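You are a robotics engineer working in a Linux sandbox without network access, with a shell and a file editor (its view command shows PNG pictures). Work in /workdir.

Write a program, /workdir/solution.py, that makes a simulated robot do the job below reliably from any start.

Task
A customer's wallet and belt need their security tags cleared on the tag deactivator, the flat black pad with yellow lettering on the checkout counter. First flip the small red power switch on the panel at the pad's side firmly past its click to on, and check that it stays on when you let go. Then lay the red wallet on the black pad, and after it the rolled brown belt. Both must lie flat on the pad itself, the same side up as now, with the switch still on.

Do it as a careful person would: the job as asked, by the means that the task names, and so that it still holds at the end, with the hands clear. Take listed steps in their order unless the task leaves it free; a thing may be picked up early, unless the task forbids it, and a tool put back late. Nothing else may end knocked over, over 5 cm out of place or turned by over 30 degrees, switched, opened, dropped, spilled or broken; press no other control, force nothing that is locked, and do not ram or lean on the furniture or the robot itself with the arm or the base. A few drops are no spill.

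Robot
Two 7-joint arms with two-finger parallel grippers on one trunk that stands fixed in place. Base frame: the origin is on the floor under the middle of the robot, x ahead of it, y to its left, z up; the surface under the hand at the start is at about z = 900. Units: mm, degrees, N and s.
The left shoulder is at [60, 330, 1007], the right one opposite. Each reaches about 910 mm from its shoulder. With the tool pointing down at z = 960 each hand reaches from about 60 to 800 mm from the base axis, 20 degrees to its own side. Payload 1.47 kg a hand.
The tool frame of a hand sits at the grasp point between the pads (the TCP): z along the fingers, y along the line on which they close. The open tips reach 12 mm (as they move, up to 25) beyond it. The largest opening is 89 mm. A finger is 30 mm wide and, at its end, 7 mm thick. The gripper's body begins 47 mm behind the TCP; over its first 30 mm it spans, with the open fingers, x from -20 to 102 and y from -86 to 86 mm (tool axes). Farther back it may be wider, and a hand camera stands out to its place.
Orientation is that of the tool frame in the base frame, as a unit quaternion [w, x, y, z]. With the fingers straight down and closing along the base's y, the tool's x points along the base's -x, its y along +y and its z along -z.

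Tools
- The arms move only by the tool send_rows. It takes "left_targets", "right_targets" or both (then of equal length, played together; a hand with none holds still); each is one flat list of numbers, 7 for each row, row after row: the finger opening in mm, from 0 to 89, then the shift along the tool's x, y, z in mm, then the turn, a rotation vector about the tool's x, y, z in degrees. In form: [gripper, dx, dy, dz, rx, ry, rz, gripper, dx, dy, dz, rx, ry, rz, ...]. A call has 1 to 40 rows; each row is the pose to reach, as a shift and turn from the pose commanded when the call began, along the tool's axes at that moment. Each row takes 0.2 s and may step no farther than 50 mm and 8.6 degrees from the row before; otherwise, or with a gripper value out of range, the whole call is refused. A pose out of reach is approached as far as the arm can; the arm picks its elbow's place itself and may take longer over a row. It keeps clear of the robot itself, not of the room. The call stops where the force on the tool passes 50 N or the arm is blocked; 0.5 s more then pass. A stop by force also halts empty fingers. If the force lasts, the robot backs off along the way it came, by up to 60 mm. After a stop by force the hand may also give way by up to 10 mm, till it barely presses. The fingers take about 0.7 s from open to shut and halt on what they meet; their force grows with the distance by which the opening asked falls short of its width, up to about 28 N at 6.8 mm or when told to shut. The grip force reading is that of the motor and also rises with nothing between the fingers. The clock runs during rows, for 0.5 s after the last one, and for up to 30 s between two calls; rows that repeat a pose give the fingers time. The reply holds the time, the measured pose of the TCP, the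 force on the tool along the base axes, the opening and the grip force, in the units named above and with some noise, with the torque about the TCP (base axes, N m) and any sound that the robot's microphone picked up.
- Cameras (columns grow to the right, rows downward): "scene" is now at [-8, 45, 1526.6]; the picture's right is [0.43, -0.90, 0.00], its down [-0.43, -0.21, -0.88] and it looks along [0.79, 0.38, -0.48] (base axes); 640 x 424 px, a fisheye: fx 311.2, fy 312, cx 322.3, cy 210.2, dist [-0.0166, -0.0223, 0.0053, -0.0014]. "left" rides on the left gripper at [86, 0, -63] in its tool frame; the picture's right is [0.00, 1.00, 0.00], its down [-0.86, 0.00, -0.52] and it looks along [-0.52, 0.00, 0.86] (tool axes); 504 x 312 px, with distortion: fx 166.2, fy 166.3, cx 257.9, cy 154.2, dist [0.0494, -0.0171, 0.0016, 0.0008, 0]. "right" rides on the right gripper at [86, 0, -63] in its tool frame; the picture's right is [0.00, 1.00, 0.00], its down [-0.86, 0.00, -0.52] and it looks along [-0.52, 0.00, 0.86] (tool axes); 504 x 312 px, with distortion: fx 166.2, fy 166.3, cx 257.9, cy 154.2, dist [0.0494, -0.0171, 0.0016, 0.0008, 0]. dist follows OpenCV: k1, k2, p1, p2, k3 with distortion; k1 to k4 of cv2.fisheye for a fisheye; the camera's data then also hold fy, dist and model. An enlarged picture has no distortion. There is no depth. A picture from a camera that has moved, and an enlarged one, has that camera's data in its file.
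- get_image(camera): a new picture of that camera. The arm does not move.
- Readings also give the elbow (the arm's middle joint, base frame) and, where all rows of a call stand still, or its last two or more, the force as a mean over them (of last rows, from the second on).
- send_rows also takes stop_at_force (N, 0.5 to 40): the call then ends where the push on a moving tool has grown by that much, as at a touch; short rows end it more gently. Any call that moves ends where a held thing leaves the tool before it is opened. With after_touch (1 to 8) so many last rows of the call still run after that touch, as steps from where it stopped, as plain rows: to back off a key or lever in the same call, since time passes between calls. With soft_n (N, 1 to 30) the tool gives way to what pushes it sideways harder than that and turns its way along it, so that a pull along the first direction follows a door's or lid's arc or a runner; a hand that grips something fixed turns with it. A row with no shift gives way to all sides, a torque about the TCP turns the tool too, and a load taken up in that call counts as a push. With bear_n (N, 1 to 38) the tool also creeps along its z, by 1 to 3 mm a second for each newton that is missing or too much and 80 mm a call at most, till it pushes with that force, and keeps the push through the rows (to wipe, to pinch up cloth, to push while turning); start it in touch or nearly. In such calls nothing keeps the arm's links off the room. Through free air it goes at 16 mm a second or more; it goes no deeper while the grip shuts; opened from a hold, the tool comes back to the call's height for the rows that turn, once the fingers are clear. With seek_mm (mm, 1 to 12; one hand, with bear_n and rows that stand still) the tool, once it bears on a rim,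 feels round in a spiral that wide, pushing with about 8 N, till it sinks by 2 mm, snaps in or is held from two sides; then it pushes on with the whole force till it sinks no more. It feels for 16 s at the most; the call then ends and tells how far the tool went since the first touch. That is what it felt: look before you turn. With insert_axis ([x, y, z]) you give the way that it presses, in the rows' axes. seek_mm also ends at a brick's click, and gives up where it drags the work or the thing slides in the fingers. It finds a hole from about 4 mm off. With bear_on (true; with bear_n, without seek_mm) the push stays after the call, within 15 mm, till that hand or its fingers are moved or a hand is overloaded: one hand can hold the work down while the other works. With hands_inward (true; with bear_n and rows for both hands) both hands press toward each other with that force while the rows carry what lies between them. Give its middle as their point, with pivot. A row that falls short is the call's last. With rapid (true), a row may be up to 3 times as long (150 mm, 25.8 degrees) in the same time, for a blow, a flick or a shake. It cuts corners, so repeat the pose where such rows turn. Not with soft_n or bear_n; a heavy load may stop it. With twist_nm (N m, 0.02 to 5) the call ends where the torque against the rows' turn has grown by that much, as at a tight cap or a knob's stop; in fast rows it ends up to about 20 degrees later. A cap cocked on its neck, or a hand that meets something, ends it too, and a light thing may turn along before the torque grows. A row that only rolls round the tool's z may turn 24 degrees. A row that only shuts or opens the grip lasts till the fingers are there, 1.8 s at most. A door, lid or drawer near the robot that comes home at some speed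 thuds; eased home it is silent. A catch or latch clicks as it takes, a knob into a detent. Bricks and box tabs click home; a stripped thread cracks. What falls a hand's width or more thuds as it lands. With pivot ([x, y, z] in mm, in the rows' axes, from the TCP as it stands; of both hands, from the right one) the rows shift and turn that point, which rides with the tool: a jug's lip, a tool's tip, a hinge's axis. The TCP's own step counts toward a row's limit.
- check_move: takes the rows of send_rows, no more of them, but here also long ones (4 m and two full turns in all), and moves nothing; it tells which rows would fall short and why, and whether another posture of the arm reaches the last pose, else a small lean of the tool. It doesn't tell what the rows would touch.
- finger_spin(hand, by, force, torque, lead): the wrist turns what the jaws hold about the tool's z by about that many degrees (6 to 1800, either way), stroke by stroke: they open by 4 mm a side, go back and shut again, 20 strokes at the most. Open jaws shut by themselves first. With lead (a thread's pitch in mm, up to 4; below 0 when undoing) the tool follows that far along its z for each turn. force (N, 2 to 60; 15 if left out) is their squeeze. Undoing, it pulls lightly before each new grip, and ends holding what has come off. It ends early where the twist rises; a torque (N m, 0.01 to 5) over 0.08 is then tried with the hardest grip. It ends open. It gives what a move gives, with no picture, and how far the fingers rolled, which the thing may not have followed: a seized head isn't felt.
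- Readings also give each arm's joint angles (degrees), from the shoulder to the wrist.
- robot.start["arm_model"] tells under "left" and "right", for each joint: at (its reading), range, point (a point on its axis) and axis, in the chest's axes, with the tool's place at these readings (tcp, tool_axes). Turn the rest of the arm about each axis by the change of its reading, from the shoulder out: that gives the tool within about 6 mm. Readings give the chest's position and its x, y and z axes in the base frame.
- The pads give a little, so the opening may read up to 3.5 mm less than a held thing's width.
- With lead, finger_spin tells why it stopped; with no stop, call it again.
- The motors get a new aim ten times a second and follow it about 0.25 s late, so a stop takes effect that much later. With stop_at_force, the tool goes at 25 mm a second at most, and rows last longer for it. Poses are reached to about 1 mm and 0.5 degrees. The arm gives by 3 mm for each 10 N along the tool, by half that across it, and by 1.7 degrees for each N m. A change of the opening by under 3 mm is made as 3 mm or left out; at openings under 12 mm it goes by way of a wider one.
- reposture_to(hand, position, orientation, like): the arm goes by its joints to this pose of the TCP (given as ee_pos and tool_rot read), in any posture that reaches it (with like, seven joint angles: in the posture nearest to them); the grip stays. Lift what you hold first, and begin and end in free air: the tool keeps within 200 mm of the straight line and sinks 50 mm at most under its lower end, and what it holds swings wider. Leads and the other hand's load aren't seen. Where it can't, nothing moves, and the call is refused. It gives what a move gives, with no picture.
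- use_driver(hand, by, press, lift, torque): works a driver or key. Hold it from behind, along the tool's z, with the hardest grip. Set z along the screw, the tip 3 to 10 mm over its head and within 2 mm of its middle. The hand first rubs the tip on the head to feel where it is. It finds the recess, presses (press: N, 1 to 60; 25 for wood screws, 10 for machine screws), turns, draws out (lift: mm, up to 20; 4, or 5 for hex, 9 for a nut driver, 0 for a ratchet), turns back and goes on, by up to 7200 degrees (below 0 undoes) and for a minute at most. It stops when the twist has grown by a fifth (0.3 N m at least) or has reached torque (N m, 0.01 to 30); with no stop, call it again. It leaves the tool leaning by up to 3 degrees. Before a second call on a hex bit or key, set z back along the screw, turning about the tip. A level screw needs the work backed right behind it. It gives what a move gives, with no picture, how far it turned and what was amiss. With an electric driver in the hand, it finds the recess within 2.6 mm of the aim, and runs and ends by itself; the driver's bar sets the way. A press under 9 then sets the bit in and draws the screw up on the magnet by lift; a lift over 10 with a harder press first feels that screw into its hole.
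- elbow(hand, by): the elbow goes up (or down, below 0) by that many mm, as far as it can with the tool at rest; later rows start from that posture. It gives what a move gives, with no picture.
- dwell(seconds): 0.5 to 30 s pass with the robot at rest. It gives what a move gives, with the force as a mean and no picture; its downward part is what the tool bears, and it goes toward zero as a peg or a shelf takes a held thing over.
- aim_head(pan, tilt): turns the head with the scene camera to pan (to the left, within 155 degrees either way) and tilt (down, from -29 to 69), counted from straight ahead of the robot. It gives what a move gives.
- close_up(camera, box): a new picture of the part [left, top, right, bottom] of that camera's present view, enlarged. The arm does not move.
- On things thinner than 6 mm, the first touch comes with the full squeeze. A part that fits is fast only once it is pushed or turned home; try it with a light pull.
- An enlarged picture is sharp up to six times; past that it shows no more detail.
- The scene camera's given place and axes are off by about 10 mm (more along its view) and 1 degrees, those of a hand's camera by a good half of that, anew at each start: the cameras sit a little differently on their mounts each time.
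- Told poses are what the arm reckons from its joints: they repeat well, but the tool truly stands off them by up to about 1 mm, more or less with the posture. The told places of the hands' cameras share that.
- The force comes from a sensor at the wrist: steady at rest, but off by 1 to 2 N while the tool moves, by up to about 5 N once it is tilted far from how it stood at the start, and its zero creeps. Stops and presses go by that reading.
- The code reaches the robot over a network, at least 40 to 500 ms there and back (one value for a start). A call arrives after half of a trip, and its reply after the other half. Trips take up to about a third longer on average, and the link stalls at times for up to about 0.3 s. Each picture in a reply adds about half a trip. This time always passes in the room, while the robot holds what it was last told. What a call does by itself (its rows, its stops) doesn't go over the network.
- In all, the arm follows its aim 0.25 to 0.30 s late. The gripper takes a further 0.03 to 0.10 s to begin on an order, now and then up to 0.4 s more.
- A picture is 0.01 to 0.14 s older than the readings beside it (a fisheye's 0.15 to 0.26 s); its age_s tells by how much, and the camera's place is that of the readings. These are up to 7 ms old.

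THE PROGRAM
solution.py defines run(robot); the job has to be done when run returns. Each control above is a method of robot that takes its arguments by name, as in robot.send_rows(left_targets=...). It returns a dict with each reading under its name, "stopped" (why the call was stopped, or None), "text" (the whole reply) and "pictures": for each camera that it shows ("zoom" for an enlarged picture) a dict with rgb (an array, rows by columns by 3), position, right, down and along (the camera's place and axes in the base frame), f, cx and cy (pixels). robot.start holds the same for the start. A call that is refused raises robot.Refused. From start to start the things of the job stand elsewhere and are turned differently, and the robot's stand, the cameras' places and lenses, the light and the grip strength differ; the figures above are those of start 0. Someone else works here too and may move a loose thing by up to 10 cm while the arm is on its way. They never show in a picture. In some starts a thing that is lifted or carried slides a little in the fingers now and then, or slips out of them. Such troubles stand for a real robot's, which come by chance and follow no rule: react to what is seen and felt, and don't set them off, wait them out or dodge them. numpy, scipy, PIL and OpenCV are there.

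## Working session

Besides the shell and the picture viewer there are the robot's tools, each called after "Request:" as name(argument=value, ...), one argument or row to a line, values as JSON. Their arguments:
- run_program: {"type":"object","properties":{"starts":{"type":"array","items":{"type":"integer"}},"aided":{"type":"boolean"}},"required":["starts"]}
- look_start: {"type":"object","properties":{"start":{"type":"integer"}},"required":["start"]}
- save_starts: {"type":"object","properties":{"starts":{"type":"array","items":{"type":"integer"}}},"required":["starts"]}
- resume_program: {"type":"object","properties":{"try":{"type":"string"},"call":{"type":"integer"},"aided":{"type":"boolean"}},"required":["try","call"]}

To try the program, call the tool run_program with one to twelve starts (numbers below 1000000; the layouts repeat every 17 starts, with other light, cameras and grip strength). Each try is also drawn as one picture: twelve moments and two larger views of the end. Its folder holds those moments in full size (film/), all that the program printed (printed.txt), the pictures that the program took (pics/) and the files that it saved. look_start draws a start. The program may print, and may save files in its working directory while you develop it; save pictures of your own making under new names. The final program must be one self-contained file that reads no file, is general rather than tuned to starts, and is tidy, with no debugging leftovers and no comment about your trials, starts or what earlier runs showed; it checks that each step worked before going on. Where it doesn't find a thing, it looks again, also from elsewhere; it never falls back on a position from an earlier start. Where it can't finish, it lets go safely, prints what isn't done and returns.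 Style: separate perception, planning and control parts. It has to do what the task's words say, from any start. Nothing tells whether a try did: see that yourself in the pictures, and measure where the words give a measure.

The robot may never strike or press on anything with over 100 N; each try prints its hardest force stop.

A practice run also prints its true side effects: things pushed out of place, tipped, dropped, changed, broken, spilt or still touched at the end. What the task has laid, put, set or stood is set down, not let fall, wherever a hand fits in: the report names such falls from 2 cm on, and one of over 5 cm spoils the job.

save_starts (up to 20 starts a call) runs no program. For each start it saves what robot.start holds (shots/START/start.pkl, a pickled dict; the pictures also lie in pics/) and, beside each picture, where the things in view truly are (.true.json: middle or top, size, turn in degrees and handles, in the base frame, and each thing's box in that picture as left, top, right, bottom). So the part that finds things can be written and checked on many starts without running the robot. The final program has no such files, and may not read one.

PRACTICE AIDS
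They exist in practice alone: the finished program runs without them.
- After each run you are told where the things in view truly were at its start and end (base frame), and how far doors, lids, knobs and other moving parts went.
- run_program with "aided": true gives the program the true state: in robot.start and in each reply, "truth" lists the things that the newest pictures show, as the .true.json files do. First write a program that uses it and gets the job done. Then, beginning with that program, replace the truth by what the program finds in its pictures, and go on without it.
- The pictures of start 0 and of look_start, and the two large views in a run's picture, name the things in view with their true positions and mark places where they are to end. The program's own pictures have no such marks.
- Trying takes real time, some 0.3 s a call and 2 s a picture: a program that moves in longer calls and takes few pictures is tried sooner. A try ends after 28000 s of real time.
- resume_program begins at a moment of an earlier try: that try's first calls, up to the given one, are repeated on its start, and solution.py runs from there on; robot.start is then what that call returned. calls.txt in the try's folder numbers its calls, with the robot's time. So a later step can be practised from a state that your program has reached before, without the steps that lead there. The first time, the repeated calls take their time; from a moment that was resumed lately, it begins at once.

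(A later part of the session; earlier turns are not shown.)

```bash
cd /workdir && sed -n 1,560p solution.py
```

```text
"""Switch the tag deactivator on, then lay the wallet and the belt on its pad.

The wallet is wider than a gripper opens, so both hands carry it between their shut
fingertips. The belt is taken by its wall, with one finger in its hole.

Parts: geometry, perception (pictures to places), planning (places to poses),
control (poses to rows), and the job that ties them together. Units: mm, degrees, N.
"""
from collections import namedtuple
from itertools import chain, combinations, product

import cv2
import numpy as np
from scipy.optimize import least_squares, minimize
from scipy.spatial import cKDTree
from scipy.spatial.transform import Rotation

# The things of the job.
COUNTER_Z = 900.0
PAD_SIZE = np.array([210.0, 290.0, 22.0])    # depth, width, height
PANEL_SIZE = np.array([210.0, 58.0, 46.0])
LEVER_HEIGHT = 68.0                          # middle of the switch's lever over the counter
WALLET_SIZE = np.array([114.0, 90.0, 19.0])
BELT_SIZE = np.array([94.0, 94.0, 32.0])
BELT_RADIUS, HOLE_RADIUS = BELT_SIZE[0] / 2, 21.0
GATE_POST = (-1010.0, 370.0)                 # seen from the pad; it stands close behind the left shoulder

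# The robot.
SIDES = {"left": 1, "right": -1}
WIDE_OPEN = 89.0
FINGER_WIDTH, FINGER_THICKNESS = 30.0, 7.0
SHUT_TIPS = 24.0                             # nearly shut tips reach this far beyond the TCP
SHOULDER = np.array([60.0, 330.0, 1007.0])   # the left one
ARM_LENGTH = 649.0                           # from the shoulder to the wrist's last bend ...
WRIST_BACK, WRIST_ASIDE = 247.0, 76.0        # ... which lies this far behind and beside the TCP
MAX_ROWS = 40


class Setback(Exception):
    """A step did not work; it may be tried again from a new look."""


# ----------------------------------------------------------------------------------------
# Geometry
# ----------------------------------------------------------------------------------------

Pose = namedtuple("Pose", "pos axes")
X, Y, Z = np.eye(3)
LEVEL = np.zeros(3)    # a lean is a rotation vector


def turn(axis, degrees=1.0):
    return Rotation.from_rotvec(np.asarray(axis) * degrees, degrees=True).as_matrix()


def turn_between(axes, other):
    """The rotation vector, about the first axes, that leads to the other axes."""
    return Rotation.from_matrix(axes.T @ other).as_rotvec(degrees=True)


def tool_axes(yaw=0.0, pitch=0.0, splay=0.0):
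    """Fingers down with the camera toward yaw; pitch swings the tips that way, splay to its left."""
    return turn(Z, yaw) @ turn(Y, -pitch) @ turn(X, splay) @ np.diag([1.0, -1.0, -1.0])


def blend(start, goal, share):
    """The pose at that share of the straight way from start to goal."""
    return Pose(start.pos + share * (goal.pos - start.pos),
                start.axes @ turn(turn_between(start.axes, goal.axes), share))


def shares(starts, goals, step):
    """Shares of the way from some poses to others, at most step mm and 8 degrees apart."""
    count = 1 + int(max(max(np.linalg.norm(goal.pos - starts[hand].pos) / step,
                            np.linalg.norm(turn_between(starts[hand].axes, goal.axes)) / 8.0)
                        for hand, goal in goals.items()))
    return np.arange(1, count + 1) / count


def heading(yaw):
    return turn(Z, yaw) @ X


def bearing(vector):
    return np.degrees(np.arctan2(vector[1], vector[0]))


def wrap(angle, period=360.0):
    return (angle + period / 2) % period - period / 2


def at_height(point, z):
    return np.array([point[0], point[1], z], float)


def unit(vectors):
    return vectors / np.linalg.norm(vectors, axis=-1, keepdims=True)


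class Thing(namedtuple("Thing", "top yaw size rounding lean", defaults=(LEVEL,))):
    """A block with rounded corners, placed by the middle of its top."""

    def axes(self):
        return turn(self.lean) @ turn(Z, self.yaw)

    def point(self, x, y, z=0.0):
        return self.top + self.axes() @ (x, y, z)

    def local(self, points):
        return (np.asarray(points) - self.top) @ self.axes()

    def outline(self, depth=0.0):
        corners = np.where(COMPASS < 0, -1, 1) * (*(self.size[:2] / 2 - self.rounding), -depth)
        return self.top + (corners + self.rounding * COMPASS) @ self.axes().T

    def gap(self, points):
        """How far the points lie outside the outline, seen from above; below zero inside it."""
        beyond = np.abs(self.local(points)[..., :2]) - (self.size[:2] / 2 - self.rounding)
        return np.linalg.norm(np.maximum(beyond, 0), axis=-1) + np.minimum(beyond.max(-1), 0) - self.rounding


COMPASS = np.array([heading(yaw) for yaw in range(5, 360, 10)])


def pad_at(top, yaw):
    return Thing(top, yaw, PAD_SIZE, 0.0)


def wallet_at(top, yaw, lean=LEVEL):
    return Thing(top, yaw, WALLET_SIZE, 5.0, lean)


def belt_at(top, buckle=0.0, lean=LEVEL):
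    return Thing(top, buckle, BELT_SIZE, BELT_RADIUS, lean)


def panel_of(pad):
    return Thing(pad.point(0, -(PAD_SIZE[1] + PANEL_SIZE[1]) / 2, PANEL_SIZE[2] - PAD_SIZE[2]),
                 pad.yaw, PANEL_SIZE, 0.0)


def scanner_of(pad):
    """The scanner's platform and its tower."""
    return [Thing(pad.point(-140, -363), pad.yaw, np.array([496.0, 266.0, 22.0]), 0.0),
            Thing(pad.point(60, -319, 114), pad.yaw, np.array([210.0, 210.0, 136.0]), 0.0)]


def counter_of(pad):
    return Thing(pad.point(-180, -270, -PAD_SIZE[2]), pad.yaw, np.array([660.0, 1000.0, COUNTER_Z]), 0.0)


def plane_grid(centre, half, step):
    """Points of a level plane round centre; the first index runs along x, the second along y."""
    half = np.broadcast_to(half, 2)
    xs, ys = (np.arange(-h, h + step / 2, step) for h in half)
    return np.stack(np.meshgrid(xs, ys, [0.0], indexing="ij"), -1)[:, :, 0] + centre


# ----------------------------------------------------------------------------------------
# Perception: cameras
# ----------------------------------------------------------------------------------------

Correction = namedtuple("Correction", "mount white", defaults=(np.zeros(6), np.ones(3)))


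class View:
    """A picture and its camera's place, corrected for the camera's mount and colour cast."""

    def __init__(self, camera, picture, correction=Correction()):
        self.camera, self.picture = camera, picture
        self.rgb = (picture["rgb"] / correction.white).astype(np.float32)
        told = np.stack([picture["right"], picture["down"], picture["along"]], 1)
        self.pos = picture["position"] + told @ correction.mount[:3]
        self.axes = told @ turn(correction.mount[3:])

    def pixels(self, points):
        picture = self.picture
        x, y, z = np.moveaxis((np.asarray(points) - self.pos) @ self.axes, -1, 0)
        dist = picture.get("dist", np.zeros(5))
        if picture.get("model") == "fisheye":
            radius = np.maximum(np.hypot(x, y), 1e-9)
            angle = np.arctan2(radius, z)
            scale = angle * np.polyval([*dist[::-1], 1.0], angle ** 2) / radius
            x, y = x * scale, y * scale
        else:
            x, y = np.clip(np.array([x, y]) / np.maximum(z, 1e-3), -2.0, 2.0)
            k1, k2, p1, p2, k3 = dist
            r2 = x * x + y * y
            scale = np.polyval([k3, k2, k1, 1.0], r2)
            x, y = (x * scale + 2 * p1 * x * y + p2 * (r2 + 2 * x * x),
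                    y * scale + 2 * p2 * x * y + p1 * (r2 + 2 * y * y))
        return np.stack([picture["cx"] + picture["f"] * x,
                         picture["cy"] + picture.get("fy", picture["f"]) * y], -1)

    def sample(self, grid):
        """The colours at a grid of points, and which of the points the picture holds."""
        u, v = np.moveaxis(self.pixels(grid).astype(np.float32), -1, 0)
        height, width = self.rgb.shape[:2]
        seen = (u >= 1) & (u <= width - 2) & (v >= 1) & (v <= height - 2)
        seen &= unit(grid - self.pos) @ self.axes[:, 2] > 0.5
        return cv2.remap(self.rgb, u, v, cv2.INTER_LINEAR, borderMode=cv2.BORDER_REPLICATE), seen

    def onto_plane(self, points, z):
        """Where the lines of sight through the points meet a level plane."""
        sight = np.asarray(points) - self.pos
        return self.pos + sight * ((z - self.pos[2]) / sight[..., 2:])

    def box_round(self, centre, half):
        """The part of the picture that shows a level patch, as close_up wants it."""
        pixels = self.pixels(plane_grid(centre, half, np.min(half) / 2)).reshape(-1, 2)
        size = np.array(self.rgb.shape[1::-1])
        low = np.clip(pixels.min(0), 0, size - 24)
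        high = np.clip(pixels.max(0), low + 24, size)
        return [int(edge) for edge in (*low, *high)]


def landmarks(view, grid):
    """Distinct spots of a picture, laid flat on a plane: their places and descriptions."""
    colours, seen = view.sample(grid)
    if view.camera != "scene":
        sight = unit(grid - view.pos) @ view.axes
        seen &= sight[..., 1] < 0.15 * sight[..., 2]          # the gripper fills the rest
        seen &= np.linalg.norm(grid - view.pos, axis=-1) < 500
    grey = cv2.cvtColor(colours, cv2.COLOR_RGB2GRAY).clip(0, 255).astype(np.uint8)
    sift = cv2.SIFT_create(contrastThreshold=0.015, enable_precise_upscale=True)
    spots = [spot for spot in sift.detect(grey, seen.astype(np.uint8)) if spot.size < 14]
    spots, descriptions = sift.compute(grey, spots)
    step = grid[1, 0, 0] - grid[0, 0, 0]
    places = [grid[0, 0] + step * np.array([spot.pt[1], spot.pt[0], 0.0]) for spot in spots]
    return np.array(places), descriptions


def matched_sights(views, grid):
    """Landmarks that two views share: the views' numbers and both lines of sight in camera axes."""
    marks = [landmarks(view, grid) for view in views]
    pairs, sights = [], []
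    for i, j in combinations(range(len(views)), 2):
        if min(len(marks[i][0]), len(marks[j][0])) < 2 or np.linalg.norm(views[i].pos - views[j].pos) < 40:
            continue
        for best, second in cv2.BFMatcher().knnMatch(marks[i][1], marks[j][1], k=2):
            first, other = marks[i][0][best.queryIdx], marks[j][0][best.trainIdx]
            if best.distance < 0.75 * second.distance and np.linalg.norm(first - other) < 70:
                pairs.append((i, j))
                sights.append([(first - views[i].pos) @ views[i].axes, (other - views[j].pos) @ views[j].axes])
    return np.array(pairs), unit(np.array(sights).reshape(-1, 2, 3))


def white_of(views):
    """The colour that a camera gives to light grey things."""
    colours = np.concatenate([view.picture["rgb"][::4, ::4].reshape(-1, 3) for view in views]).astype(float)
    low, high = colours.min(1), colours.max(1)
    greys = colours[(low > 0.75 * high) & (low > 80) & (high < 250)]
    return np.median(greys / greys.mean(1, keepdims=True), 0) if len(greys) else np.ones(3)


def calibrate(views, pad):
    """The corrections with which the lines of sight to shared landmarks meet, the pad's on its top."""
    cameras = sorted({view.camera for view in views})
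    pairs, sights = matched_sights(views, plane_grid(pad.point(-180, 0, -5), (340, 340), 0.8))
    if len(pairs) < 100:
        raise Setback("the cameras share too few landmarks")
    which = np.array([cameras.index(view.camera) for view in views])
    places, frames = np.array([view.pos for view in views]), np.array([view.axes for view in views])
    usual = np.tile([10.0, 10.0, 10.0, 1.0, 1.0, 1.0], len(cameras))

    def meetings(errors):
        """By how much each two lines of sight miss each other, and where."""
        errors = errors.reshape(-1, 6)[which]
        starts = places + np.einsum("nij,nj->ni", frames, errors[:, :3])
        turned = frames @ Rotation.from_rotvec(errors[:, 3:], degrees=True).as_matrix()
        way, other_way = np.einsum("npij,npj->pni", turned[pairs], sights)
        between = starts[pairs[:, 1]] - starts[pairs[:, 0]]
        normal = np.cross(way, other_way)
        depth = np.sum(np.cross(between, other_way) * normal, 1) / np.sum(normal * normal, 1)
        return np.sum(between * unit(normal), 1), starts[pairs[:, 0]] + depth[:, None] * way

    def misses(errors, on_pad):
        apart, points = meetings(errors)
        return np.concatenate([apart, 0.5 * (points[on_pad, 2] - pad.top[2]), 0.3 * errors / usual])

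    errors, on_pad = np.zeros(len(usual)), np.zeros(len(pairs), bool)
    for tolerance in (8.0, 2.0, 1.0, 0.5):
        errors = least_squares(misses, errors, args=(on_pad,), loss="cauchy", f_scale=tolerance, x_scale=usual).x
        apart, points = meetings(errors)
        on_pad = np.all(np.abs(pad.local(points)) < (*PAD_SIZE[:2] / 2 + 10, 15), 1)
    for number, camera in enumerate(cameras):
        if np.sum((np.abs(apart) < 1.0) & (which[pairs] == number).any(1)) < 30:
            raise Setback(f"the {camera} camera could not be calibrated")
    return {camera: Correction(mount, white_of([view for view in views if view.camera == camera]))
            for camera, mount in zip(cameras, errors.reshape(-1, 6))}


# ----------------------------------------------------------------------------------------
# Perception: things
# ----------------------------------------------------------------------------------------

# For each colour: the range of its hue (0 red, 1 yellow), its least saturation and brightness.
TINTS = {"red": (-0.35, 0.1, 0.3, 45), "brown": (0.13, 0.5, 0.15, 30), "yellow": (0.6, 1.3, 0.35, 70)}
BELT_LEANS = [LEVEL, *22.0 * COMPASS[::3]]    # it may have come to rest against the pad or another low thing


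def tinted(view, grid, tint):
    """Which points of a grid show in that colour."""
    colours, seen = view.sample(grid)
    red, green, blue = np.moveaxis(cv2.GaussianBlur(colours, (3, 3), 0), -1, 0)
    chroma = red - np.minimum(green, blue)
    low, high, saturation, brightness = TINTS[tint]
    return (seen & (green - blue > low * chroma) & (green - blue < high * chroma)
            & (chroma > saturation * red) & (red > brightness))


def on_counter(view, pad, grid, tint):
    """Which points of a grid show in that colour and lie over the counter, off the scanner's reddish window."""
    return tinted(view, grid, tint) & (counter_of(pad).gap(grid) < 8) & (scanner_of(pad)[0].gap(grid) > -40)


def opened(mask, size):
    """The mask without what is narrower than size."""
    return cv2.morphologyEx(mask.astype(np.uint8), cv2.MORPH_OPEN, np.ones((size, size)))


def largest_patch(mask):
    _, labels, stats, _ = cv2.connectedComponentsWithStats(mask.astype(np.uint8), connectivity=4)
    return (labels == 1 + np.argmax([*stats[1:, cv2.CC_STAT_AREA], 0])).astype(np.uint8)


def best_match(mask, grid, inside, around):
    """Where a mask best fills one template and leaves a second one empty, and how well (up to 1)."""
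    template = (inside / inside.sum() - around / around.sum()).astype(np.float32)
    scores = cv2.filter2D(mask.astype(np.float32), -1, template, borderType=cv2.BORDER_CONSTANT)
    best = np.unravel_index(scores.argmax(), scores.shape)
    return scores[best], grid[best]


def find_pad(view, centre, half):
    """The pad, by the yellow lettering in its middle, whose lines run along its width."""
    grid = plane_grid(at_height(centre, COUNTER_Z + PAD_SIZE[2]), half, 2.0)
    radius = np.linalg.norm(plane_grid(np.zeros(3), 100, 2.0), axis=-1)
    colours, seen = view.sample(grid)
    dark = seen & (colours.max(-1) < 0.6 * np.percentile(colours[seen].min(-1), 90))
    yellow = tinted(view, grid, "yellow") & (cv2.blur(dark.astype(np.float32), (61, 61)) > 0.7)
    score, middle = best_match(yellow, grid, radius < 50, (radius > 70) & (radius < 100))
    if score < 0.06:
        return None
    grid = plane_grid(middle, 80, 0.5)
    letters = grid[tinted(view, grid, "yellow")] - middle
    yaw = max(np.arange(-45, 45, 0.5),
              key=lambda yaw: np.sum(np.histogram(letters @ heading(yaw), np.arange(-90, 90, 2))[0] ** 2))
    extent = np.percentile(letters @ turn(Z, yaw), (0.5, 99.5), axis=0)
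    return pad_at(middle + turn(Z, yaw) @ extent.mean(0), yaw)


def find_lever(view, pad):
    """The middle of the switch's red lever on the panel to the pad's right."""
    panel = panel_of(pad)
    grid = plane_grid(at_height(panel.top, COUNTER_Z + LEVER_HEIGHT), 120, 1.0)
    lever = grid[largest_patch(tinted(view, grid, "red") & (panel.gap(grid) < -5)) > 0]
    return lever.mean(0) if 80 < len(lever) < 900 else None


def find_wallet(view, pad, centre, half):
    """The wallet with its top at the height of centre, within half of it."""
    grid = plane_grid(centre, np.add(half, 70), 3.0)
    red = on_counter(view, pad, grid, "red")
    matches = []
    for yaw in range(-90, 90, 10):
        gap = wallet_at(centre, yaw).gap(plane_grid(centre, 90, 3.0))
        matches.append((*best_match(red, grid, gap < 0, (gap > 8) & (gap < 22)), yaw))
    score, top, yaw = max(matches, key=lambda match: match[0])
    if score < 0.5:
        return None
    return fit_wallet([view], pad, wallet_at(top, yaw))


def fit_wallet(views, pad, wallet, may_lean=False):
    """Fit a guessed wallet's silhouettes to the red in and close round them."""
    grid = plane_grid(wallet.top, 110, 1.0)
    reds = [grid[opened(on_counter(view, pad, grid, "red"), 3) > 0] @ COMPASS.T for view in views]

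    def changed(x, y, yaw, z=0.0, roll=0.0, pitch=0.0):
        return wallet_at(wallet.top + (x, y, z), wallet.yaw + yaw, np.array([roll, pitch, 0.0]))

    def extents(change):
        """How far each silhouette, laid on the grid, reaches each way; its edges are rounded off."""
        rims = np.vstack([changed(*change).outline(depth) for depth in (0.0, WALLET_SIZE[2] - 2)])
        return np.array([np.max(view.onto_plane(rims, wallet.top[2]) @ COMPASS.T, 0) for view in views]) - 1.0

    change = np.zeros(6 if may_lean else 3)
    for margin in (16.0, 6.0):
        shown = [red[np.all(red < limits + margin, 1)].max(0) for red, limits in zip(reds, extents(change))]
        change = least_squares(lambda change: np.ravel(extents(change) - shown), change, loss="cauchy", f_scale=1.5).x
    return changed(*change)


def find_belt(view, pad, centre, half):
    """The belt, lying level with its top at the height of centre: a brown ring whose coils share their middle."""
    grid = plane_grid(centre, np.add(half, 70), 2.0)
    radius = np.linalg.norm(plane_grid(np.zeros(3), 76, 2.0), axis=-1)
    score, middle = best_match(on_counter(view, pad, grid, "brown"), grid, (radius > 32) & (radius < BELT_RADIUS - 2),
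                               (radius > BELT_RADIUS + 12) & (radius < BELT_RADIUS + 28))
    return fit_belt(view, middle, LEVEL)[1] if score > 0.45 else None


def fit_belt(view, middle, lean):
    """How much edge runs round within the ring of a belt near middle that leans so, and that belt."""
    flat = plane_grid(np.zeros(3), 75, 0.5)
    grid = middle + flat @ turn(lean).T
    shade = np.log(cv2.GaussianBlur(view.sample(grid)[0].sum(-1), (0, 0), 1.2) + 30)
    brown = tinted(view, grid, "brown")[::2, ::2]
    points, slopes = flat[::2, ::2, :2][brown], np.stack(np.gradient(shade), -1)[::2, ::2][brown]
    strengths, normals = np.linalg.norm(slopes, axis=1), unit(slopes + 1e-9)

    def roundness(spot, tolerance):
        x, y = (points - spot).T
        ring = np.clip(np.minimum(np.hypot(x, y) - HOLE_RADIUS, BELT_RADIUS - np.hypot(x, y)), 0, 2)
        return np.sum(strengths * ring * np.exp(-((x * normals[:, 1] - y * normals[:, 0]) / tolerance) ** 2))

    spot = max(product(np.arange(-25.0, 26.0, 5.0), repeat=2), key=lambda spot: roundness(spot, 6.0))
    best = minimize(lambda spot: -roundness(spot, 4.0), spot, method="Powell", options={"xtol": 0.01})
    top = middle + turn(lean) @ (*best.x, 0.0)
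    whiteness = view.sample(top + np.linspace(29, 39, 6)[:, None, None] * COMPASS @ turn(lean).T)[0].min(-1).mean(0)
    buckle = bearing(whiteness ** 2 @ COMPASS) - 90.0                # it is a quarter turn from the white tag
    return -best.fun, belt_at(top, buckle, lean)


def find_lying(finder, size, view, pad, centre, half):
    """Find a thing that lies on the counter or, seen a little nearer, on the pad."""
    thing = finder(view, pad, at_height(centre, COUNTER_Z + size[2]), half)
    if thing is not None:
        raised = view.onto_plane(thing.top, pad.top[2] + size[2])
        if pad.gap(raised) < 0:
            return finder(view, pad, raised, 20.0)
    return thing


def at_true_height(pad, views, things):
    """Two sightings of a thing, brought to where it lies or, if it rests on something else, to where they meet."""
    def at(z):
        return [thing._replace(top=view.onto_plane(thing.top, z)) for view, thing in zip(views, things)]

    one, other = min((at(COUNTER_Z + things[0].size[2] + rise) for rise in range(36)),
                     key=lambda pair: np.linalg.norm(pair[0].top - pair[1].top))
    lying = (pad.top[2] if pad.gap(one.top) < 0 else COUNTER_Z) + one.size[2]
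    return (one, other) if one.top[2] > lying + 7 else at(lying)


def wallet_from_above(pad, views, top):
    """The wallet near top, level or leaning, from the views of both hands."""
    wallets = [find_wallet(view, pad, top, 110.0) for view in views]
    if None in wallets:
        return None
    one, other = at_true_height(pad, views, wallets)
    level = wallet_at((one.top + other.top) / 2, one.yaw + wrap(other.yaw - one.yaw, 180.0) / 2)
    leaning = fit_wallet(views, pad, level, may_lean=True)
    sunk = max(COUNTER_Z - leaning.outline(WALLET_SIZE[2])[:, 2].min(), 0.0)
    return leaning._replace(top=leaning.top + sunk * Z) if np.linalg.norm(leaning.lean) > 8 else level


def belt_from_above(pad, views, top):
    """The belt near top, level or leaning, from two views of a hand that has rolled round it."""
    belts = [find_belt(view, pad, top, 110.0) for view in views]
    if None in belts:
        return None
    fits = [[fit_belt(view, belt.top, lean) for view, belt in zip(views, belts)] for lean in BELT_LEANS]
    (_, one), (_, other) = max(fits, key=lambda fit: fit[0][0] + fit[1][0])
    one, other = at_true_height(pad, views, (one, other))
    # What is left of the camera's error has rolled with the hand, so the belt is at the pivot of both sightings.
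    roll = np.radians(bearing(views[1].axes[:, 0]) - bearing(views[0].axes[:, 0]))
    return other._replace(top=(one.top + other.top + np.cross(Z, other.top - one.top) / np.tan(roll / 2)) / 2)


def find_clutter(view, centre, half):
    """The points of the counter on which something may stand, since they do not show bare and even."""
    grid = plane_grid(at_height(centre, COUNTER_Z + 20), half, 3.0)
    colours, seen = view.sample(grid)
    colours = cv2.GaussianBlur(colours, (3, 3), 0)
    low, high = colours.min(-1), colours.max(-1)
    plain = (seen & (low > 0.45 * np.percentile(low[seen], 90)) & (low > 0.85 * high)
             & (np.hypot(*np.gradient(np.log(low + 10))) < 0.07))
    counter = cv2.convexHull(cv2.findNonZero(opened(plain, 13)))
    taken = cv2.fillConvexPoly(np.zeros(plain.shape, np.uint8), counter, 1) > largest_patch(opened(plain, 3))
    return grid[cv2.erode(opened(taken, 7), np.ones((3, 3))) > 0]


# ----------------------------------------------------------------------------------------
# Planning
# ----------------------------------------------------------------------------------------

PINCH_SPLAY = 16.0                         # the hands slant apart, for room
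PINCH_PITCHES = (25.0, 21.0, 18.0, 15.0)   # and back, for reach; less so where that would fold an arm tightly
PINCH_DEPTH = 12.0                         # the tips' lowest corners stand this far under the wallet's top
PINCH_GAP = 9.0                            # the tips come down this far beside the wallet
BELT_OPENING = 54.0                        # puts the inner finger in the middle of the belt's hole
BELT_DEPTH = 20.0                          # how far the tips go down the belt's wall
CARRY_Z = COUNTER_Z + 45.0                 # carried things pass over all that lies on the counter
EDGE_MARGIN = 15.0                         # things are laid this far within the pad's edge
ROOMY = 18.0                               # more room than this is not sought

Scene = namedtuple("Scene", "pad lever wallet belt clutter")


def tracks_of(holds):
    """Each hand's poses at these holds."""
    stages = [hold.poses() for hold in holds]
    return {hand: [stage[hand] for stage in stages] for hand in stages[0]}


def tracks_between(start, goal, step):
    """Each hand's poses while one hold changes evenly into another."""
    return tracks_of([start._make(old + share * (new - old) for old, new in zip(start, goal))
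                      for share in shares(start.poses(), goal.poses(), step)])


class Pinch(namedtuple("Pinch", "top yaw width pitches lean", defaults=(LEVEL,))):
    """Both shut hands facing yaw, with their tips a width apart to either side of a wallet with that top and lean."""

    def poses(self):
        poses, swing = {}, turn(self.lean)
        for (hand, side), pitch in zip(SIDES.items(), self.pitches):
            axes = tool_axes(self.yaw, pitch, -side * PINCH_SPLAY)
            inner_edge = axes @ (0, side * FINGER_THICKNESS, SHUT_TIPS)
            lowest_corner = axes @ (-FINGER_WIDTH / 2, -side * FINGER_THICKNESS, SHUT_TIPS)
            place = side * self.width / 2 * heading(self.yaw + 90) - inner_edge
            poses[hand] = Pose(self.top + swing @ at_height(place, -PINCH_DEPTH - lowest_corner[2]), swing @ axes)
        return poses

    def changed(self, up=0.0, gap=0.0):
        return self._replace(top=self.top + turn(self.lean) @ (up * Z), width=self.width + 2 * gap)

    def hovers(self):
        return [self._replace(lean=LEVEL).changed(up=50.0, gap=PINCH_GAP + 6)]


class WallGrip(namedtuple("WallGrip", "top yaw pitch lean roll", defaults=(LEVEL, 0.0))):
    """The left hand facing yaw, astride the left wall of a belt with that top and lean, or rolled round that top."""

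    def poses(self):
        inner_face = np.sqrt(HOLE_RADIUS ** 2 - (FINGER_WIDTH / 2) ** 2)   # where a flat finger meets the hole
        axes = tool_axes(self.yaw, self.pitch)
        place = ((inner_face + BELT_RADIUS) / 2 * heading(self.yaw + 90) - BELT_DEPTH / 2 * Z
                 - (SHUT_TIPS - BELT_DEPTH / 2) * axes[:, 2])
        swing = turn(self.lean) @ turn(-axes[:, 2], self.roll)
        return {"left": Pose(self.top + swing @ place, swing @ axes)}

    def changed(self, up):
        return self._replace(top=self.top + turn(self.lean) @ (up * Z))

    def hovers(self):
        hover = self._replace(lean=LEVEL).changed(up=60.0)
        return [hover._replace(roll=80.0 if self.yaw < -30 else -80.0), hover]


class Room:
    """What the hands have to keep clear of while they handle one of the goods."""

    def __init__(self, scene, handled):
        pad, panel = scene.pad, panel_of(scene.pad)
        lever = Thing(scene.lever + 15 * Z, pad.yaw, np.array([22.0, 12.0, 30.0]), 0.0)
        goods = [thing for thing in (scene.wallet, scene.belt) if thing is not None]
        self.blocks = [pad, panel, lever, *scanner_of(pad)] + [thing for thing in goods if thing is not handled]
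```

```bash
cd /workdir && sed -n 560,1080p solution.py
```

```text
        self.blocks = [pad, panel, lever, *scanner_of(pad)] + [thing for thing in goods if thing is not handled]
        smeared = [thing.gap(scene.clutter) < thing.size[2] + 5 for thing in (pad, panel, *goods)]
        self.clutter = cKDTree(scene.clutter[~np.any(smeared, 0), :2])

    def clearance(self, hold, opening):
        """The hands' least distance from all that rises above the surface on which they work."""
        points = np.vstack([hand_points(pose, opening) for pose in hold.poses().values()])
        beside = np.array([self.clutter.query(points[:, :2])[0]] + [block.gap(points) for block in self.blocks])
        above = points[:, 2] - np.array([[COUNTER_Z + BELT_SIZE[2]]] + [block.top[2:] for block in self.blocks])
        distances = np.where(above > 0, np.hypot(np.maximum(beside, 0), 1.5 * above), beside)
        return np.min(distances[above.min(1) < 2.0])


def hand_points(pose, opening):
    """Points all over the outside of a gripper."""
    half = opening / 2
    profile = np.array([(15, half + 7, 24), (15, half + 13, 14), (15, half + 19, -20),
                        (8, half + 51, -38), (22, 50, -47), (37, 50, -150)])
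    edge = np.linspace(profile[:-1], profile[1:], 5).reshape(-1, 3)
    points = [edge * (x, y, 1) for x, y in product((-1, 0, 1), (-1, 1))]
    camera_and_box = [*product((75, 110), (-16, 16), (-60,)), *product((-56,), (-18, 18), (-83,))]
    return pose.pos + np.vstack([*points, camera_and_box]) @ pose.axes.T


class Arm:
    """An arm's chain of joints, to foresee where its elbow goes."""

    def __init__(self, model, chest):
        self.zero, self.limits = np.array(model["at"]), np.transpose(model["range"])
        self.points, self.axes = np.add(model["point"], chest), unit(np.array(model["axis"]))
        self.tool = Pose(np.add(model["tcp"], chest), np.transpose(model["tool_axes"]))

    def posed(self, joints):
        """The tool's pose, and the joints' places and axes, at these joint angles."""
        shift, frame, points, axes = np.zeros(3), np.eye(3), [], []
        for point, axis, swing in zip(self.points, self.axes, turn(self.axes, (joints - self.zero)[:, None])):
            points.append(shift + frame @ point)
            axes.append(frame @ axis)
            frame = frame @ swing
            shift = points[-1] - frame @ point
        return Pose(shift + frame @ self.tool.pos, frame @ self.tool.axes), np.array(points), np.array(axes)

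    def elbow(self, joints):
        return self.posed(joints)[1][3]

    def follow(self, joints, goals):
        """The joint angles while the tool goes straight from goal to goal with the least joint motion."""
        for start, goal in zip([self.posed(joints)[0], *goals], goals):
            for share in np.linspace(0, 1, 13)[1:]:
                aim, (tool, points, axes) = blend(start, goal, share), self.posed(joints)
                miss = [*(aim.pos - tool.pos) / 1000, *np.radians(tool.axes @ turn_between(tool.axes, aim.axes))]
                effect = np.hstack([np.cross(axes, tool.pos - points) / 1000, axes])
                change = effect @ np.linalg.solve(effect.T @ effect + 1e-5 * np.eye(6), miss)
                joints = np.clip(joints + np.degrees(change), *self.limits)
                yield joints


def arm_room(arm, joints, route, pad):
    """The left arm's least margin on a route: to the gate's post, the counter, its joints' ends and a sudden swing."""
    way = np.array(list(arm.follow(joints, tracks_of(route[0].hovers() + route)["left"])))
    points = np.array([arm.posed(joints)[1] for joints in way])
    links = np.linspace(points[:, 1:5], points[:, 2:6], 4) - pad.point(*GATE_POST)
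    return min(np.linalg.norm(links[..., :2], axis=-1).min() - 160,
               points[:, 3, 2].min() - (COUNTER_Z - 30),
               10 * (np.abs(way[:, None] - arm.limits).min() - 1),
               8 * (28 - np.abs(np.diff(way, axis=0)).max()))


def shoulder(hand):
    return SHOULDER * (1, SIDES[hand], 1)


def spare_reach(hand, pose):
    """How much farther an arm could stretch at this pose."""
    x, y, z = (pose.pos - shoulder(hand)) @ pose.axes - WRIST_BACK * Z
    return ARM_LENGTH - np.hypot(np.hypot(x, y) - WRIST_ASIDE, z)


def switch_poses(pad, lever, along, up=0.0):
    """The shut right hand, the front of its tips so far along the lever's way from the lever's middle."""
    axes = tool_axes(pad.yaw, 22.0)
    return {"right": Pose(lever + along * heading(pad.yaw) + up * Z - axes @ (FINGER_WIDTH / 2, 0, SHUT_TIPS), axes)}


def withdrawn(hand, pose, rise):
    """The pose raised, and drawn back if the arm would not reach there."""
    raised = pose._replace(pos=pose.pos + rise * Z)
    lacking = max(3.0 - spare_reach(hand, raised), 0.0)
    return raised._replace(pos=raised.pos - 1.3 * lacking * heading(bearing(pose.pos - shoulder(hand))))


def pad_margin(pad, thing):
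    """How far within the pad's edge the whole thing lies."""
    return -np.max(pad.gap(thing.outline()))


def apart(wallet, belt):
    return wallet.gap(belt.top) - BELT_RADIUS


def laid_on(pad, thing, y):
    """The thing laid near the pad's front edge, where the arms still reach, y left of its middle."""
    depth = -np.min((thing.outline() - thing.top) @ heading(pad.yaw))
    return thing._replace(top=pad.point(depth + EDGE_MARGIN - PAD_SIZE[0] / 2, y, thing.size[2]))


def belt_place(pad, wallet):
    """The place left of the wallet that has most room to it, also for the buckle, and to the pad's edge."""
    places = [laid_on(pad, belt_at(pad.top), y) for y in range(90, 50, -1)]
    return max(places, key=lambda belt: min(apart(wallet, belt) - 9, -pad.gap(belt.point(0, BELT_RADIUS)), ROOMY))


def carry_route(pad, start, end, height):
    """The holds from taking a thing of that height to setting it down; it enters the pad from the front."""
    x, y, _ = pad.local(end.top)
    before = end._replace(top=pad.point(max(-PAD_SIZE[0] / 2 - 65, min(pad.local(start.top)[0], x)), y))
    high = max(CARRY_Z + height, start.top[2] + 20)
    return [start, *(hold.changed(up=high - hold.top[2]) for hold in (start, before, end)), end]


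def best_first(rated):
    return [route for _, route in sorted(rated, key=lambda entry: -entry[0])]


def in_reach(route):
    return min(spare_reach(hand, pose) for hold in route for hand, pose in hold.poses().items()) > 5


def wallet_routes(scene, wallet):
    """Routes that pinch the wallet across or lengthwise and lay it on the pad's right part, the best first."""
    def folding(route):
        return sum(max(spare_reach(hand, pose) - 440, 0) for hand, pose in route[0].poses().items())

    room, pad, ahead = Room(scene, scene.wallet), scene.pad, bearing(wallet.top)
    end_yaw = pad.yaw - 10.0                                     # draws the right hand back from the lever
    rated = []
    for quarter in (0, 1):
        off_ahead, width = wrap(wallet.yaw + 90 * quarter - ahead, 180.0), WALLET_SIZE[1 - quarter]
        place = laid_on(pad, wallet_at(pad.top, end_yaw - 90 * quarter), 12.0 - width / 2)
        routes = [carry_route(pad, Pinch(wallet.top, ahead + off_ahead, width, pitches, wallet.lean),
                              Pinch(place.top, end_yaw, width, pitches), WALLET_SIZE[2])
                  for pitches in np.array(list(product(PINCH_PITCHES, repeat=2)))]
        route = min(filter(in_reach, routes), key=folding, default=None)
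        if route is not None:
            clearance = room.clearance(route[0].changed(gap=PINCH_GAP), 0.0)
            rated.append((min(clearance, ROOMY) - 0.3 * max(abs(off_ahead) - 35, 0) - 2 * quarter, route))
    return best_first(rated)


def belt_routes(scene, belt):
    """Routes that take the belt by its wall, off the buckle and as upright as the reach allows, the best first."""
    room, place = Room(scene, scene.belt), belt_place(scene.pad, scene.wallet)
    rated = []
    for swing, pitch in product(range(-60, 61, 20), range(0, 25, 2)):
        start = WallGrip(belt.top, bearing(belt.top - SHOULDER) + swing, pitch, belt.lean)
        end = WallGrip(place.top, bearing(place.top - SHOULDER), pitch)
        route = carry_route(scene.pad, start, end, BELT_SIZE[2])
        if in_reach(route):
            at_buckle = abs(wrap(start.yaw + 90 - belt.yaw)) < 50
            merit = min(room.clearance(start, BELT_OPENING), ROOMY) - 20 * at_buckle
            rated.append((merit - 0.05 * abs(swing - 10) - pitch, route))
    return best_first(rated)


# ----------------------------------------------------------------------------------------
# Control
# ----------------------------------------------------------------------------------------

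def row_to(origin, pose, opening):
    shift = origin.axes.T @ (pose.pos - origin.pos)
    return [float(number) for number in (opening, *shift, *turn_between(origin.axes, pose.axes))]


class Body:
    """The arms, head and cameras. It keeps each hand's commanded pose, since rows count from it."""

    def __init__(self, robot):
        self.robot = robot
        self.reading = robot.start
        self.aim = {hand: self.pose(hand) for hand in SIDES}
        self.opening = dict.fromkeys(SIDES, WIDE_OPEN)
        self.corrections = dict.fromkeys(("scene", *SIDES), Correction())
        self.sounds = []

    def pose(self, hand):
        w, x, y, z = self.reading[hand + "_tool_rot"]
        return Pose(np.array(self.reading[hand + "_ee_pos"]), Rotation.from_quat([x, y, z, w]).as_matrix())

    def joints(self, hand):
        return np.array(self.reading[hand + "_joint angles"])

    def force(self, hand):
        return np.array(self.reading[hand + "_contact_force"])

    def width(self, hand):
        return self.reading[hand + "_opening"]

    def squeeze(self):
        """The force with which something pushes the two hands apart."""
        way = unit(self.pose("left").pos - self.pose("right").pos)
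        return (self.force("left") - self.force("right")) @ way / 2

    def rows(self, tracks):
        return {hand + "_targets": [number for pose in track
                                    for number in row_to(self.aim[hand], pose, self.opening[hand])]
                for hand, track in tracks.items()}

    def play(self, tracks, **options):
        """Play one pose a row for each hand; tell whether the hands got to the end."""
        for first in range(0, len(next(iter(tracks.values()))), MAX_ROWS):
            part = {hand: track[first:first + MAX_ROWS] for hand, track in tracks.items()}
            self.reading = self.robot.send_rows(**self.rows(part), **options)
            self.sounds.append(str(self.reading.get("heard", "")))
            short = [hand for hand in part
                     if self.reading["stopped"] or f"{hand} hand out of reach" in self.reading["text"]]
            for hand, track in part.items():
                self.aim[hand] = self.pose(hand) if hand in short else track[-1]
            if short:
                return False
        return True

    def try_move(self, goals, step=40.0, rest=0, **options):
        """Move the hands straight to their goals, at most step mm a row, and rest some rows there."""
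        stages = [*shares(self.aim, goals, step), *[1.0] * rest]
        return self.play({hand: [blend(self.aim[hand], goal, share) for share in stages]
                          for hand, goal in goals.items()}, **options)

    def move(self, goals, **options):
        if not self.try_move(goals, **options):
            raise Setback(self.reading["stopped"] or "a hand fell short of its goal")

    def align(self, goals):
        """Move free hands to their goals and take out what they miss them by."""
        self.move(goals, step=10.0, rest=2)
        self.aim.update({hand: self.pose(hand) for hand in goals})
        self.move(goals)

    def grip(self, hand, opening):
        self.opening[hand] = opening
        self.try_move({hand: self.aim[hand]}, rest=4)

    def spread(self, by):
        """Move each hand that far away from the other one."""
        way = unit(at_height(self.aim["left"].pos - self.aim["right"].pos, 0.0))
        self.try_move({hand: aim._replace(pos=aim.pos + by * SIDES[hand] * way) for hand, aim in self.aim.items()},
                      step=3.0)

    def can_reach(self, tracks):
        """Whether each hand could pass through its poses from where it is."""
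        try:
            return "fall short" not in self.robot.check_move(**self.rows(tracks))["text"]
        except self.robot.Refused:
            return False

    def reposture(self, hand, pose, like):
        x, y, z, w = Rotation.from_matrix(pose.axes).as_quat()
        self.reading = self.robot.reposture_to(hand=hand, position=[float(n) for n in pose.pos],
                                               orientation=[float(n) for n in (w, x, y, z)], like=list(like))
        self.aim[hand] = self.pose(hand)

    def bring_elbow_to(self, hand, z):
        self.reading = self.robot.elbow(hand=hand, by=float(z - self.reading[hand + "_elbow"][2]))
        self.aim[hand] = self.pose(hand)

    def aim_head(self, pan, tilt):
        self.reading = self.robot.aim_head(pan=float(pan), tilt=float(tilt))

    def look(self, camera):
        picture = self.robot.get_image(camera=camera)["pictures"][camera]
        return View(camera, picture, self.corrections[camera])

    def enlarge(self, view, centre, half):
        """A new, enlarged picture of a level patch; the camera has to stand as it did for view."""
        picture = self.robot.close_up(camera=view.camera, box=view.box_round(centre, half))["pictures"]["zoom"]
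        return View(view.camera, picture, self.corrections[view.camera])


# ----------------------------------------------------------------------------------------
# The job
# ----------------------------------------------------------------------------------------

PARK = {hand: Pose(np.array([340.0, side * 350.0, 1200.0]), tool_axes()) for hand, side in SIDES.items()}
# Postures of the parked left arm, with its elbow swung ever farther out and away from the gate.
ELBOW_SWINGS = [(-102, 51, 145, 103, -30, 119, 39), (-92, 57, 145, 102, -35, 124, 46),
                (-84, 61, 146, 101, -38, 128, 52), (-75, 66, 149, 100, -42, 134, 59)]
ELBOW_UPRIGHT = (-92, 0, 100, 72, 0, 113, 0)     # the way to them from where the second joint is below zero
RIGHT_PARKED = (0, -31, 0, 107, 0, 105, 0)
# Where the left hand looks over the counter from (place, yaw, pitch); the right one mirrors it.
LOOKOUTS = [((400, 190, 1100), -25, 28), ((430, 200, 1090), -85, 10),
            ((600, 130, 1060), -10, 35), ((520, 170, 1080), 45, 5)]
HEAD_PANS = (5.0, 30.0, -20.0)
WORKPLACE, WORKPLACE_HALF = np.array([590.0, 0.0, COUNTER_Z]), 350.0
SQUEEZE = 11.0          # each hand aims this far into the wallet; the arms' give makes it about 10 N
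MAX_ATTEMPTS = 15


class Job:
    def __init__(self, robot):
        self.body = Body(robot)
        self.left_arm = Arm(robot.start["arm_model"]["left"], robot.start["chest position"])
        self.pad = None
        self.lever_off = None
        self.tried = []
        self.undone = ["switch the deactivator on", "lay the wallet on the pad", "lay the belt on the pad"]

    def work(self):
        """Look, do the first step that is not done, and look again, until all of them are."""
        for attempt in range(MAX_ATTEMPTS + 1):
            try:
                self.park()
                if self.pad is None:
                    self.get_bearings(attempt)
                scene = self.look()
                steps = self.open_steps(scene)
                self.undone = list(steps)
                if not steps or attempt == MAX_ATTEMPTS:
                    return
                steps[self.undone[0]](scene)
            except (Setback, self.body.robot.Refused) as setback:
                print(f"Setback, with '{self.undone[0]}' to do: {setback}")
            except (ValueError, cv2.error):
                print(f"Setback, with '{self.undone[0]}' to do: a picture showed nothing that could be measured")

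    def open_steps(self, scene):
        pad, wallet, belt = scene.pad, scene.wallet, scene.belt
        switched = (scene.lever - self.lever_off) @ heading(pad.yaw) > 8
        belt_laid = belt is not None and pad_margin(pad, belt) > 2 and (wallet is None or apart(wallet, belt) > -2)
        wallet_laid = (wallet is not None and pad_margin(pad, wallet) > 2
                       and (belt_laid or apart(wallet, belt_place(pad, wallet)) > 6))
        steps = {"switch the deactivator on": (switched, self.switch_on),
                 "lay the wallet on the pad": (wallet_laid, self.lay_wallet),
                 "lay the belt on the pad": (belt_laid, self.lay_belt)}
        return {name: step for name, (done, step) in steps.items() if not done}

    # -- Looking --

    def park(self):
        """Take the hands up and out of the scene camera's way."""
        body = self.body
        low = [hand for hand in SIDES if body.aim[hand].pos[2] < COUNTER_Z + 140]
        for rise in (25.0, 90.0) if low else ():
            body.try_move({hand: withdrawn(hand, body.aim[hand], rise) for hand in low}, step=rise / 3)
        if self.pad is None or not body.try_move(PARK) or body.joints("left")[1] < 0:
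            body.reposture("right", PARK["right"], RIGHT_PARKED)
            body.reposture("left", self.left_arm.posed(np.array(ELBOW_UPRIGHT))[0], ELBOW_UPRIGHT)
            body.reposture("left", PARK["left"], ELBOW_SWINGS[1])

    def overviews(self):
        for pan in HEAD_PANS:
            self.body.aim_head(pan, 45.0)
            yield self.body.enlarge(self.body.look("scene"), turn(Z, pan) @ WORKPLACE, WORKPLACE_HALF)

    def lookout_views(self, shift=np.zeros(3)):
        for place, yaw, pitch in LOOKOUTS:
            self.body.try_move({hand: Pose((place + shift) * (1, side, 1), tool_axes(side * yaw, pitch))
                                for hand, side in SIDES.items()}, rest=2)
            yield from map(self.body.look, SIDES)

    def get_bearings(self, attempt):
        """Find the pad and calibrate the three cameras on it; a later attempt looks from other places."""
        for overview in self.overviews():
            pad = find_pad(overview, WORKPLACE, 500.0)
            if pad is not None:
                break
        else:
            raise Setback("the pad is not to be seen")
        views = [overview, *self.lookout_views(attempt % 3 * np.array([20.0, -10.0, 5.0]))]
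        self.body.corrections = calibrate(views, pad)
        self.pad = find_pad(View("scene", overview.picture, self.body.corrections["scene"]), pad.top, 200.0)
        if self.pad is None:
            raise Setback("the pad is not to be seen")
        self.park()

    def look(self):
        """Where the lever and the goods are; what one view does not show is sought in further ones."""
        lever = wallet = belt = clutter = None
        for view in chain(self.overviews(), self.lookout_views()):
            clutter = find_clutter(view, WORKPLACE, 450.0) if clutter is None else clutter
            lever = find_lever(view, self.pad) if lever is None else lever
            wallet = wallet or find_lying(find_wallet, WALLET_SIZE, view, self.pad, WORKPLACE, WORKPLACE_HALF)
            belt = belt or find_lying(find_belt, BELT_SIZE, view, self.pad, WORKPLACE, WORKPLACE_HALF)
            if lever is not None and wallet and belt:
                break
        if view.camera != "scene":
            self.park()
        if lever is None:
            raise Setback("the switch is not to be seen")
        if self.lever_off is None:
            self.lever_off = lever
        return Scene(self.pad, lever, wallet, belt, clutter)

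    # -- The switch --

    def switch_on(self, scene):
        body, pad = self.body, scene.pad
        body.opening["right"] = 0.0
        body.move(switch_poses(pad, scene.lever, -28.0, up=45.0), rest=2)
        lever = find_lever(body.look("right"), pad)
        if lever is None or np.linalg.norm(lever - scene.lever) > 20:
            raise Setback("the hand's camera does not show the switch")
        body.move(switch_poses(pad, lever, -16.0), step=8.0, stop_at_force=8.0)
        at_rest = body.force("right")
        body.sounds.clear()
        for along in np.arange(5.0, 26.0, 1.5):
            arrived = body.try_move(switch_poses(pad, lever, along), step=1.0, stop_at_force=38.0)
            push = (at_rest - body.force("right")) @ heading(pad.yaw)
            if "click" in " ".join(body.sounds) or push > 38 or not arrived:
                break
        if push < 10:
            body.try_move(switch_poses(pad, lever, along + 12.0), step=0.7, stop_at_force=6.0)
        body.try_move(switch_poses(pad, lever, -16.0), step=6.0)

    # -- Fetching and carrying --

    def choose(self, routes):
        """The best route that the parked arms can follow, untried ones first; swings the left elbow for it."""
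        def tries(route):
            return sum(np.linalg.norm(hold.top - route[0].top) < 15 and abs(hold.yaw - route[0].yaw) < 10
                       for hold in self.tried)

        body, arm = self.body, self.left_arm
        for route in sorted(routes, key=tries)[:20]:
            room, joints = max((arm_room(arm, joints, route, self.pad), joints) for joints in ELBOW_SWINGS)
            if room > 0:
                body.bring_elbow_to("left", arm.elbow(joints)[2])
                if (arm_room(arm, body.joints("left"), route, self.pad) > 0
                        and body.can_reach(tracks_of(route[0].hovers()[-1:] + route))):
                    self.tried.append(route[0])
                    return route
        raise Setback("no way to take it is in reach")

    def home_in(self, scene, thing, routes_for, find_from_above):
        """Hover over a thing and correct the route by what the hands' cameras show of it."""
        route = self.choose(routes_for(scene, thing))
        for _ in range(3):
            last, views = route[0], []
            for hover in last.hovers():
                self.body.try_move(hover.poses(), rest=2)
                views += map(self.body.look, hover.poses())
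            seen = find_from_above(self.pad, views, last.top)
            if seen is None:
                raise Setback("the hands' cameras do not show it")
            route = min(routes_for(scene, seen), key=lambda route: abs(route[0].yaw - last.yaw), default=None)
            shift = np.linalg.norm(seen.top - last.top)
            if route is None or shift > 45 or abs(route[0].yaw - last.yaw) > 25:
                raise Setback("it has been moved")
            if shift < 10:
                return route
        raise Setback("it does not stay in one place")

    def carry(self, holds, steps, is_held):
        """Go through the holds while the thing is held; if the way is barred, take it back to where it lay."""
        for count, step in enumerate(steps, 1):
            arrived = self.body.play(tracks_between(holds[count - 1], holds[count], step))
            if not is_held():
                raise Setback("it is not held")
            if not arrived:
                for hold in reversed(holds[:count]):
                    if is_held():
                        self.body.try_move(hold.poses(), step=6.0)
                raise Setback("the hands did not get through with it")

    def lay_wallet(self, scene):
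        def is_held():
            return body.squeeze() - at_rest > 3.5

        if scene.wallet is None:
            raise Setback("the wallet is not to be seen")
        body = self.body
        body.opening.update(left=0.0, right=0.0)
        route = self.home_in(scene, scene.wallet, wallet_routes, wallet_from_above)
        beside, held = route[0].changed(gap=PINCH_GAP), [pinch.changed(gap=-SQUEEZE) for pinch in route]
        body.align(beside.changed(up=26.0).poses())
        if not body.try_move(beside.poses(), step=3.0, stop_at_force=5.0):
            raise Setback("the fingers met something on their way down")
        at_rest = body.squeeze()
        try:
            self.carry([beside, held[0]], (3.0,), is_held)
            self.carry(held, (8.0, 18.0, 15.0, 4.0), is_held)
        finally:
            body.spread(SQUEEZE + 5)

    def lay_belt(self, scene):
        def is_held():
            return 24 < body.width("left") < 50

        if scene.belt is None:
            raise Setback("the belt is not to be seen")
        body = self.body
        body.opening["left"] = BELT_OPENING
        *way, end = self.home_in(scene, scene.belt, belt_routes, belt_from_above)
        body.align(way[0].changed(up=BELT_DEPTH + 8).poses())
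        body.try_move(way[0].poses(), step=3.0, stop_at_force=5.0)
        short = body.pose("left").pos[2] - way[0].poses()["left"].pos[2]
        if short > BELT_DEPTH / 2:
            raise Setback("the finger did not go into the belt's hole")
        way[0] = way[0].changed(up=short)
        try:
            body.grip("left", 0.0)
            if not is_held():
                raise Setback("the fingers did not take the belt's wall")
            self.carry(way, (8.0, 20.0, 15.0), is_held)
            body.try_move(end.changed(up=-4.0).poses(), step=2.0, stop_at_force=4.0)
        finally:
            body.grip("left", BELT_OPENING)


def run(robot):
    job = Job(robot)
    job.work()
    if job.undone:
        print("Not done: " + "; ".join(job.undone))
    else:
        print("Done: the switch is on, and the wallet and the belt lie on the pad.")
```

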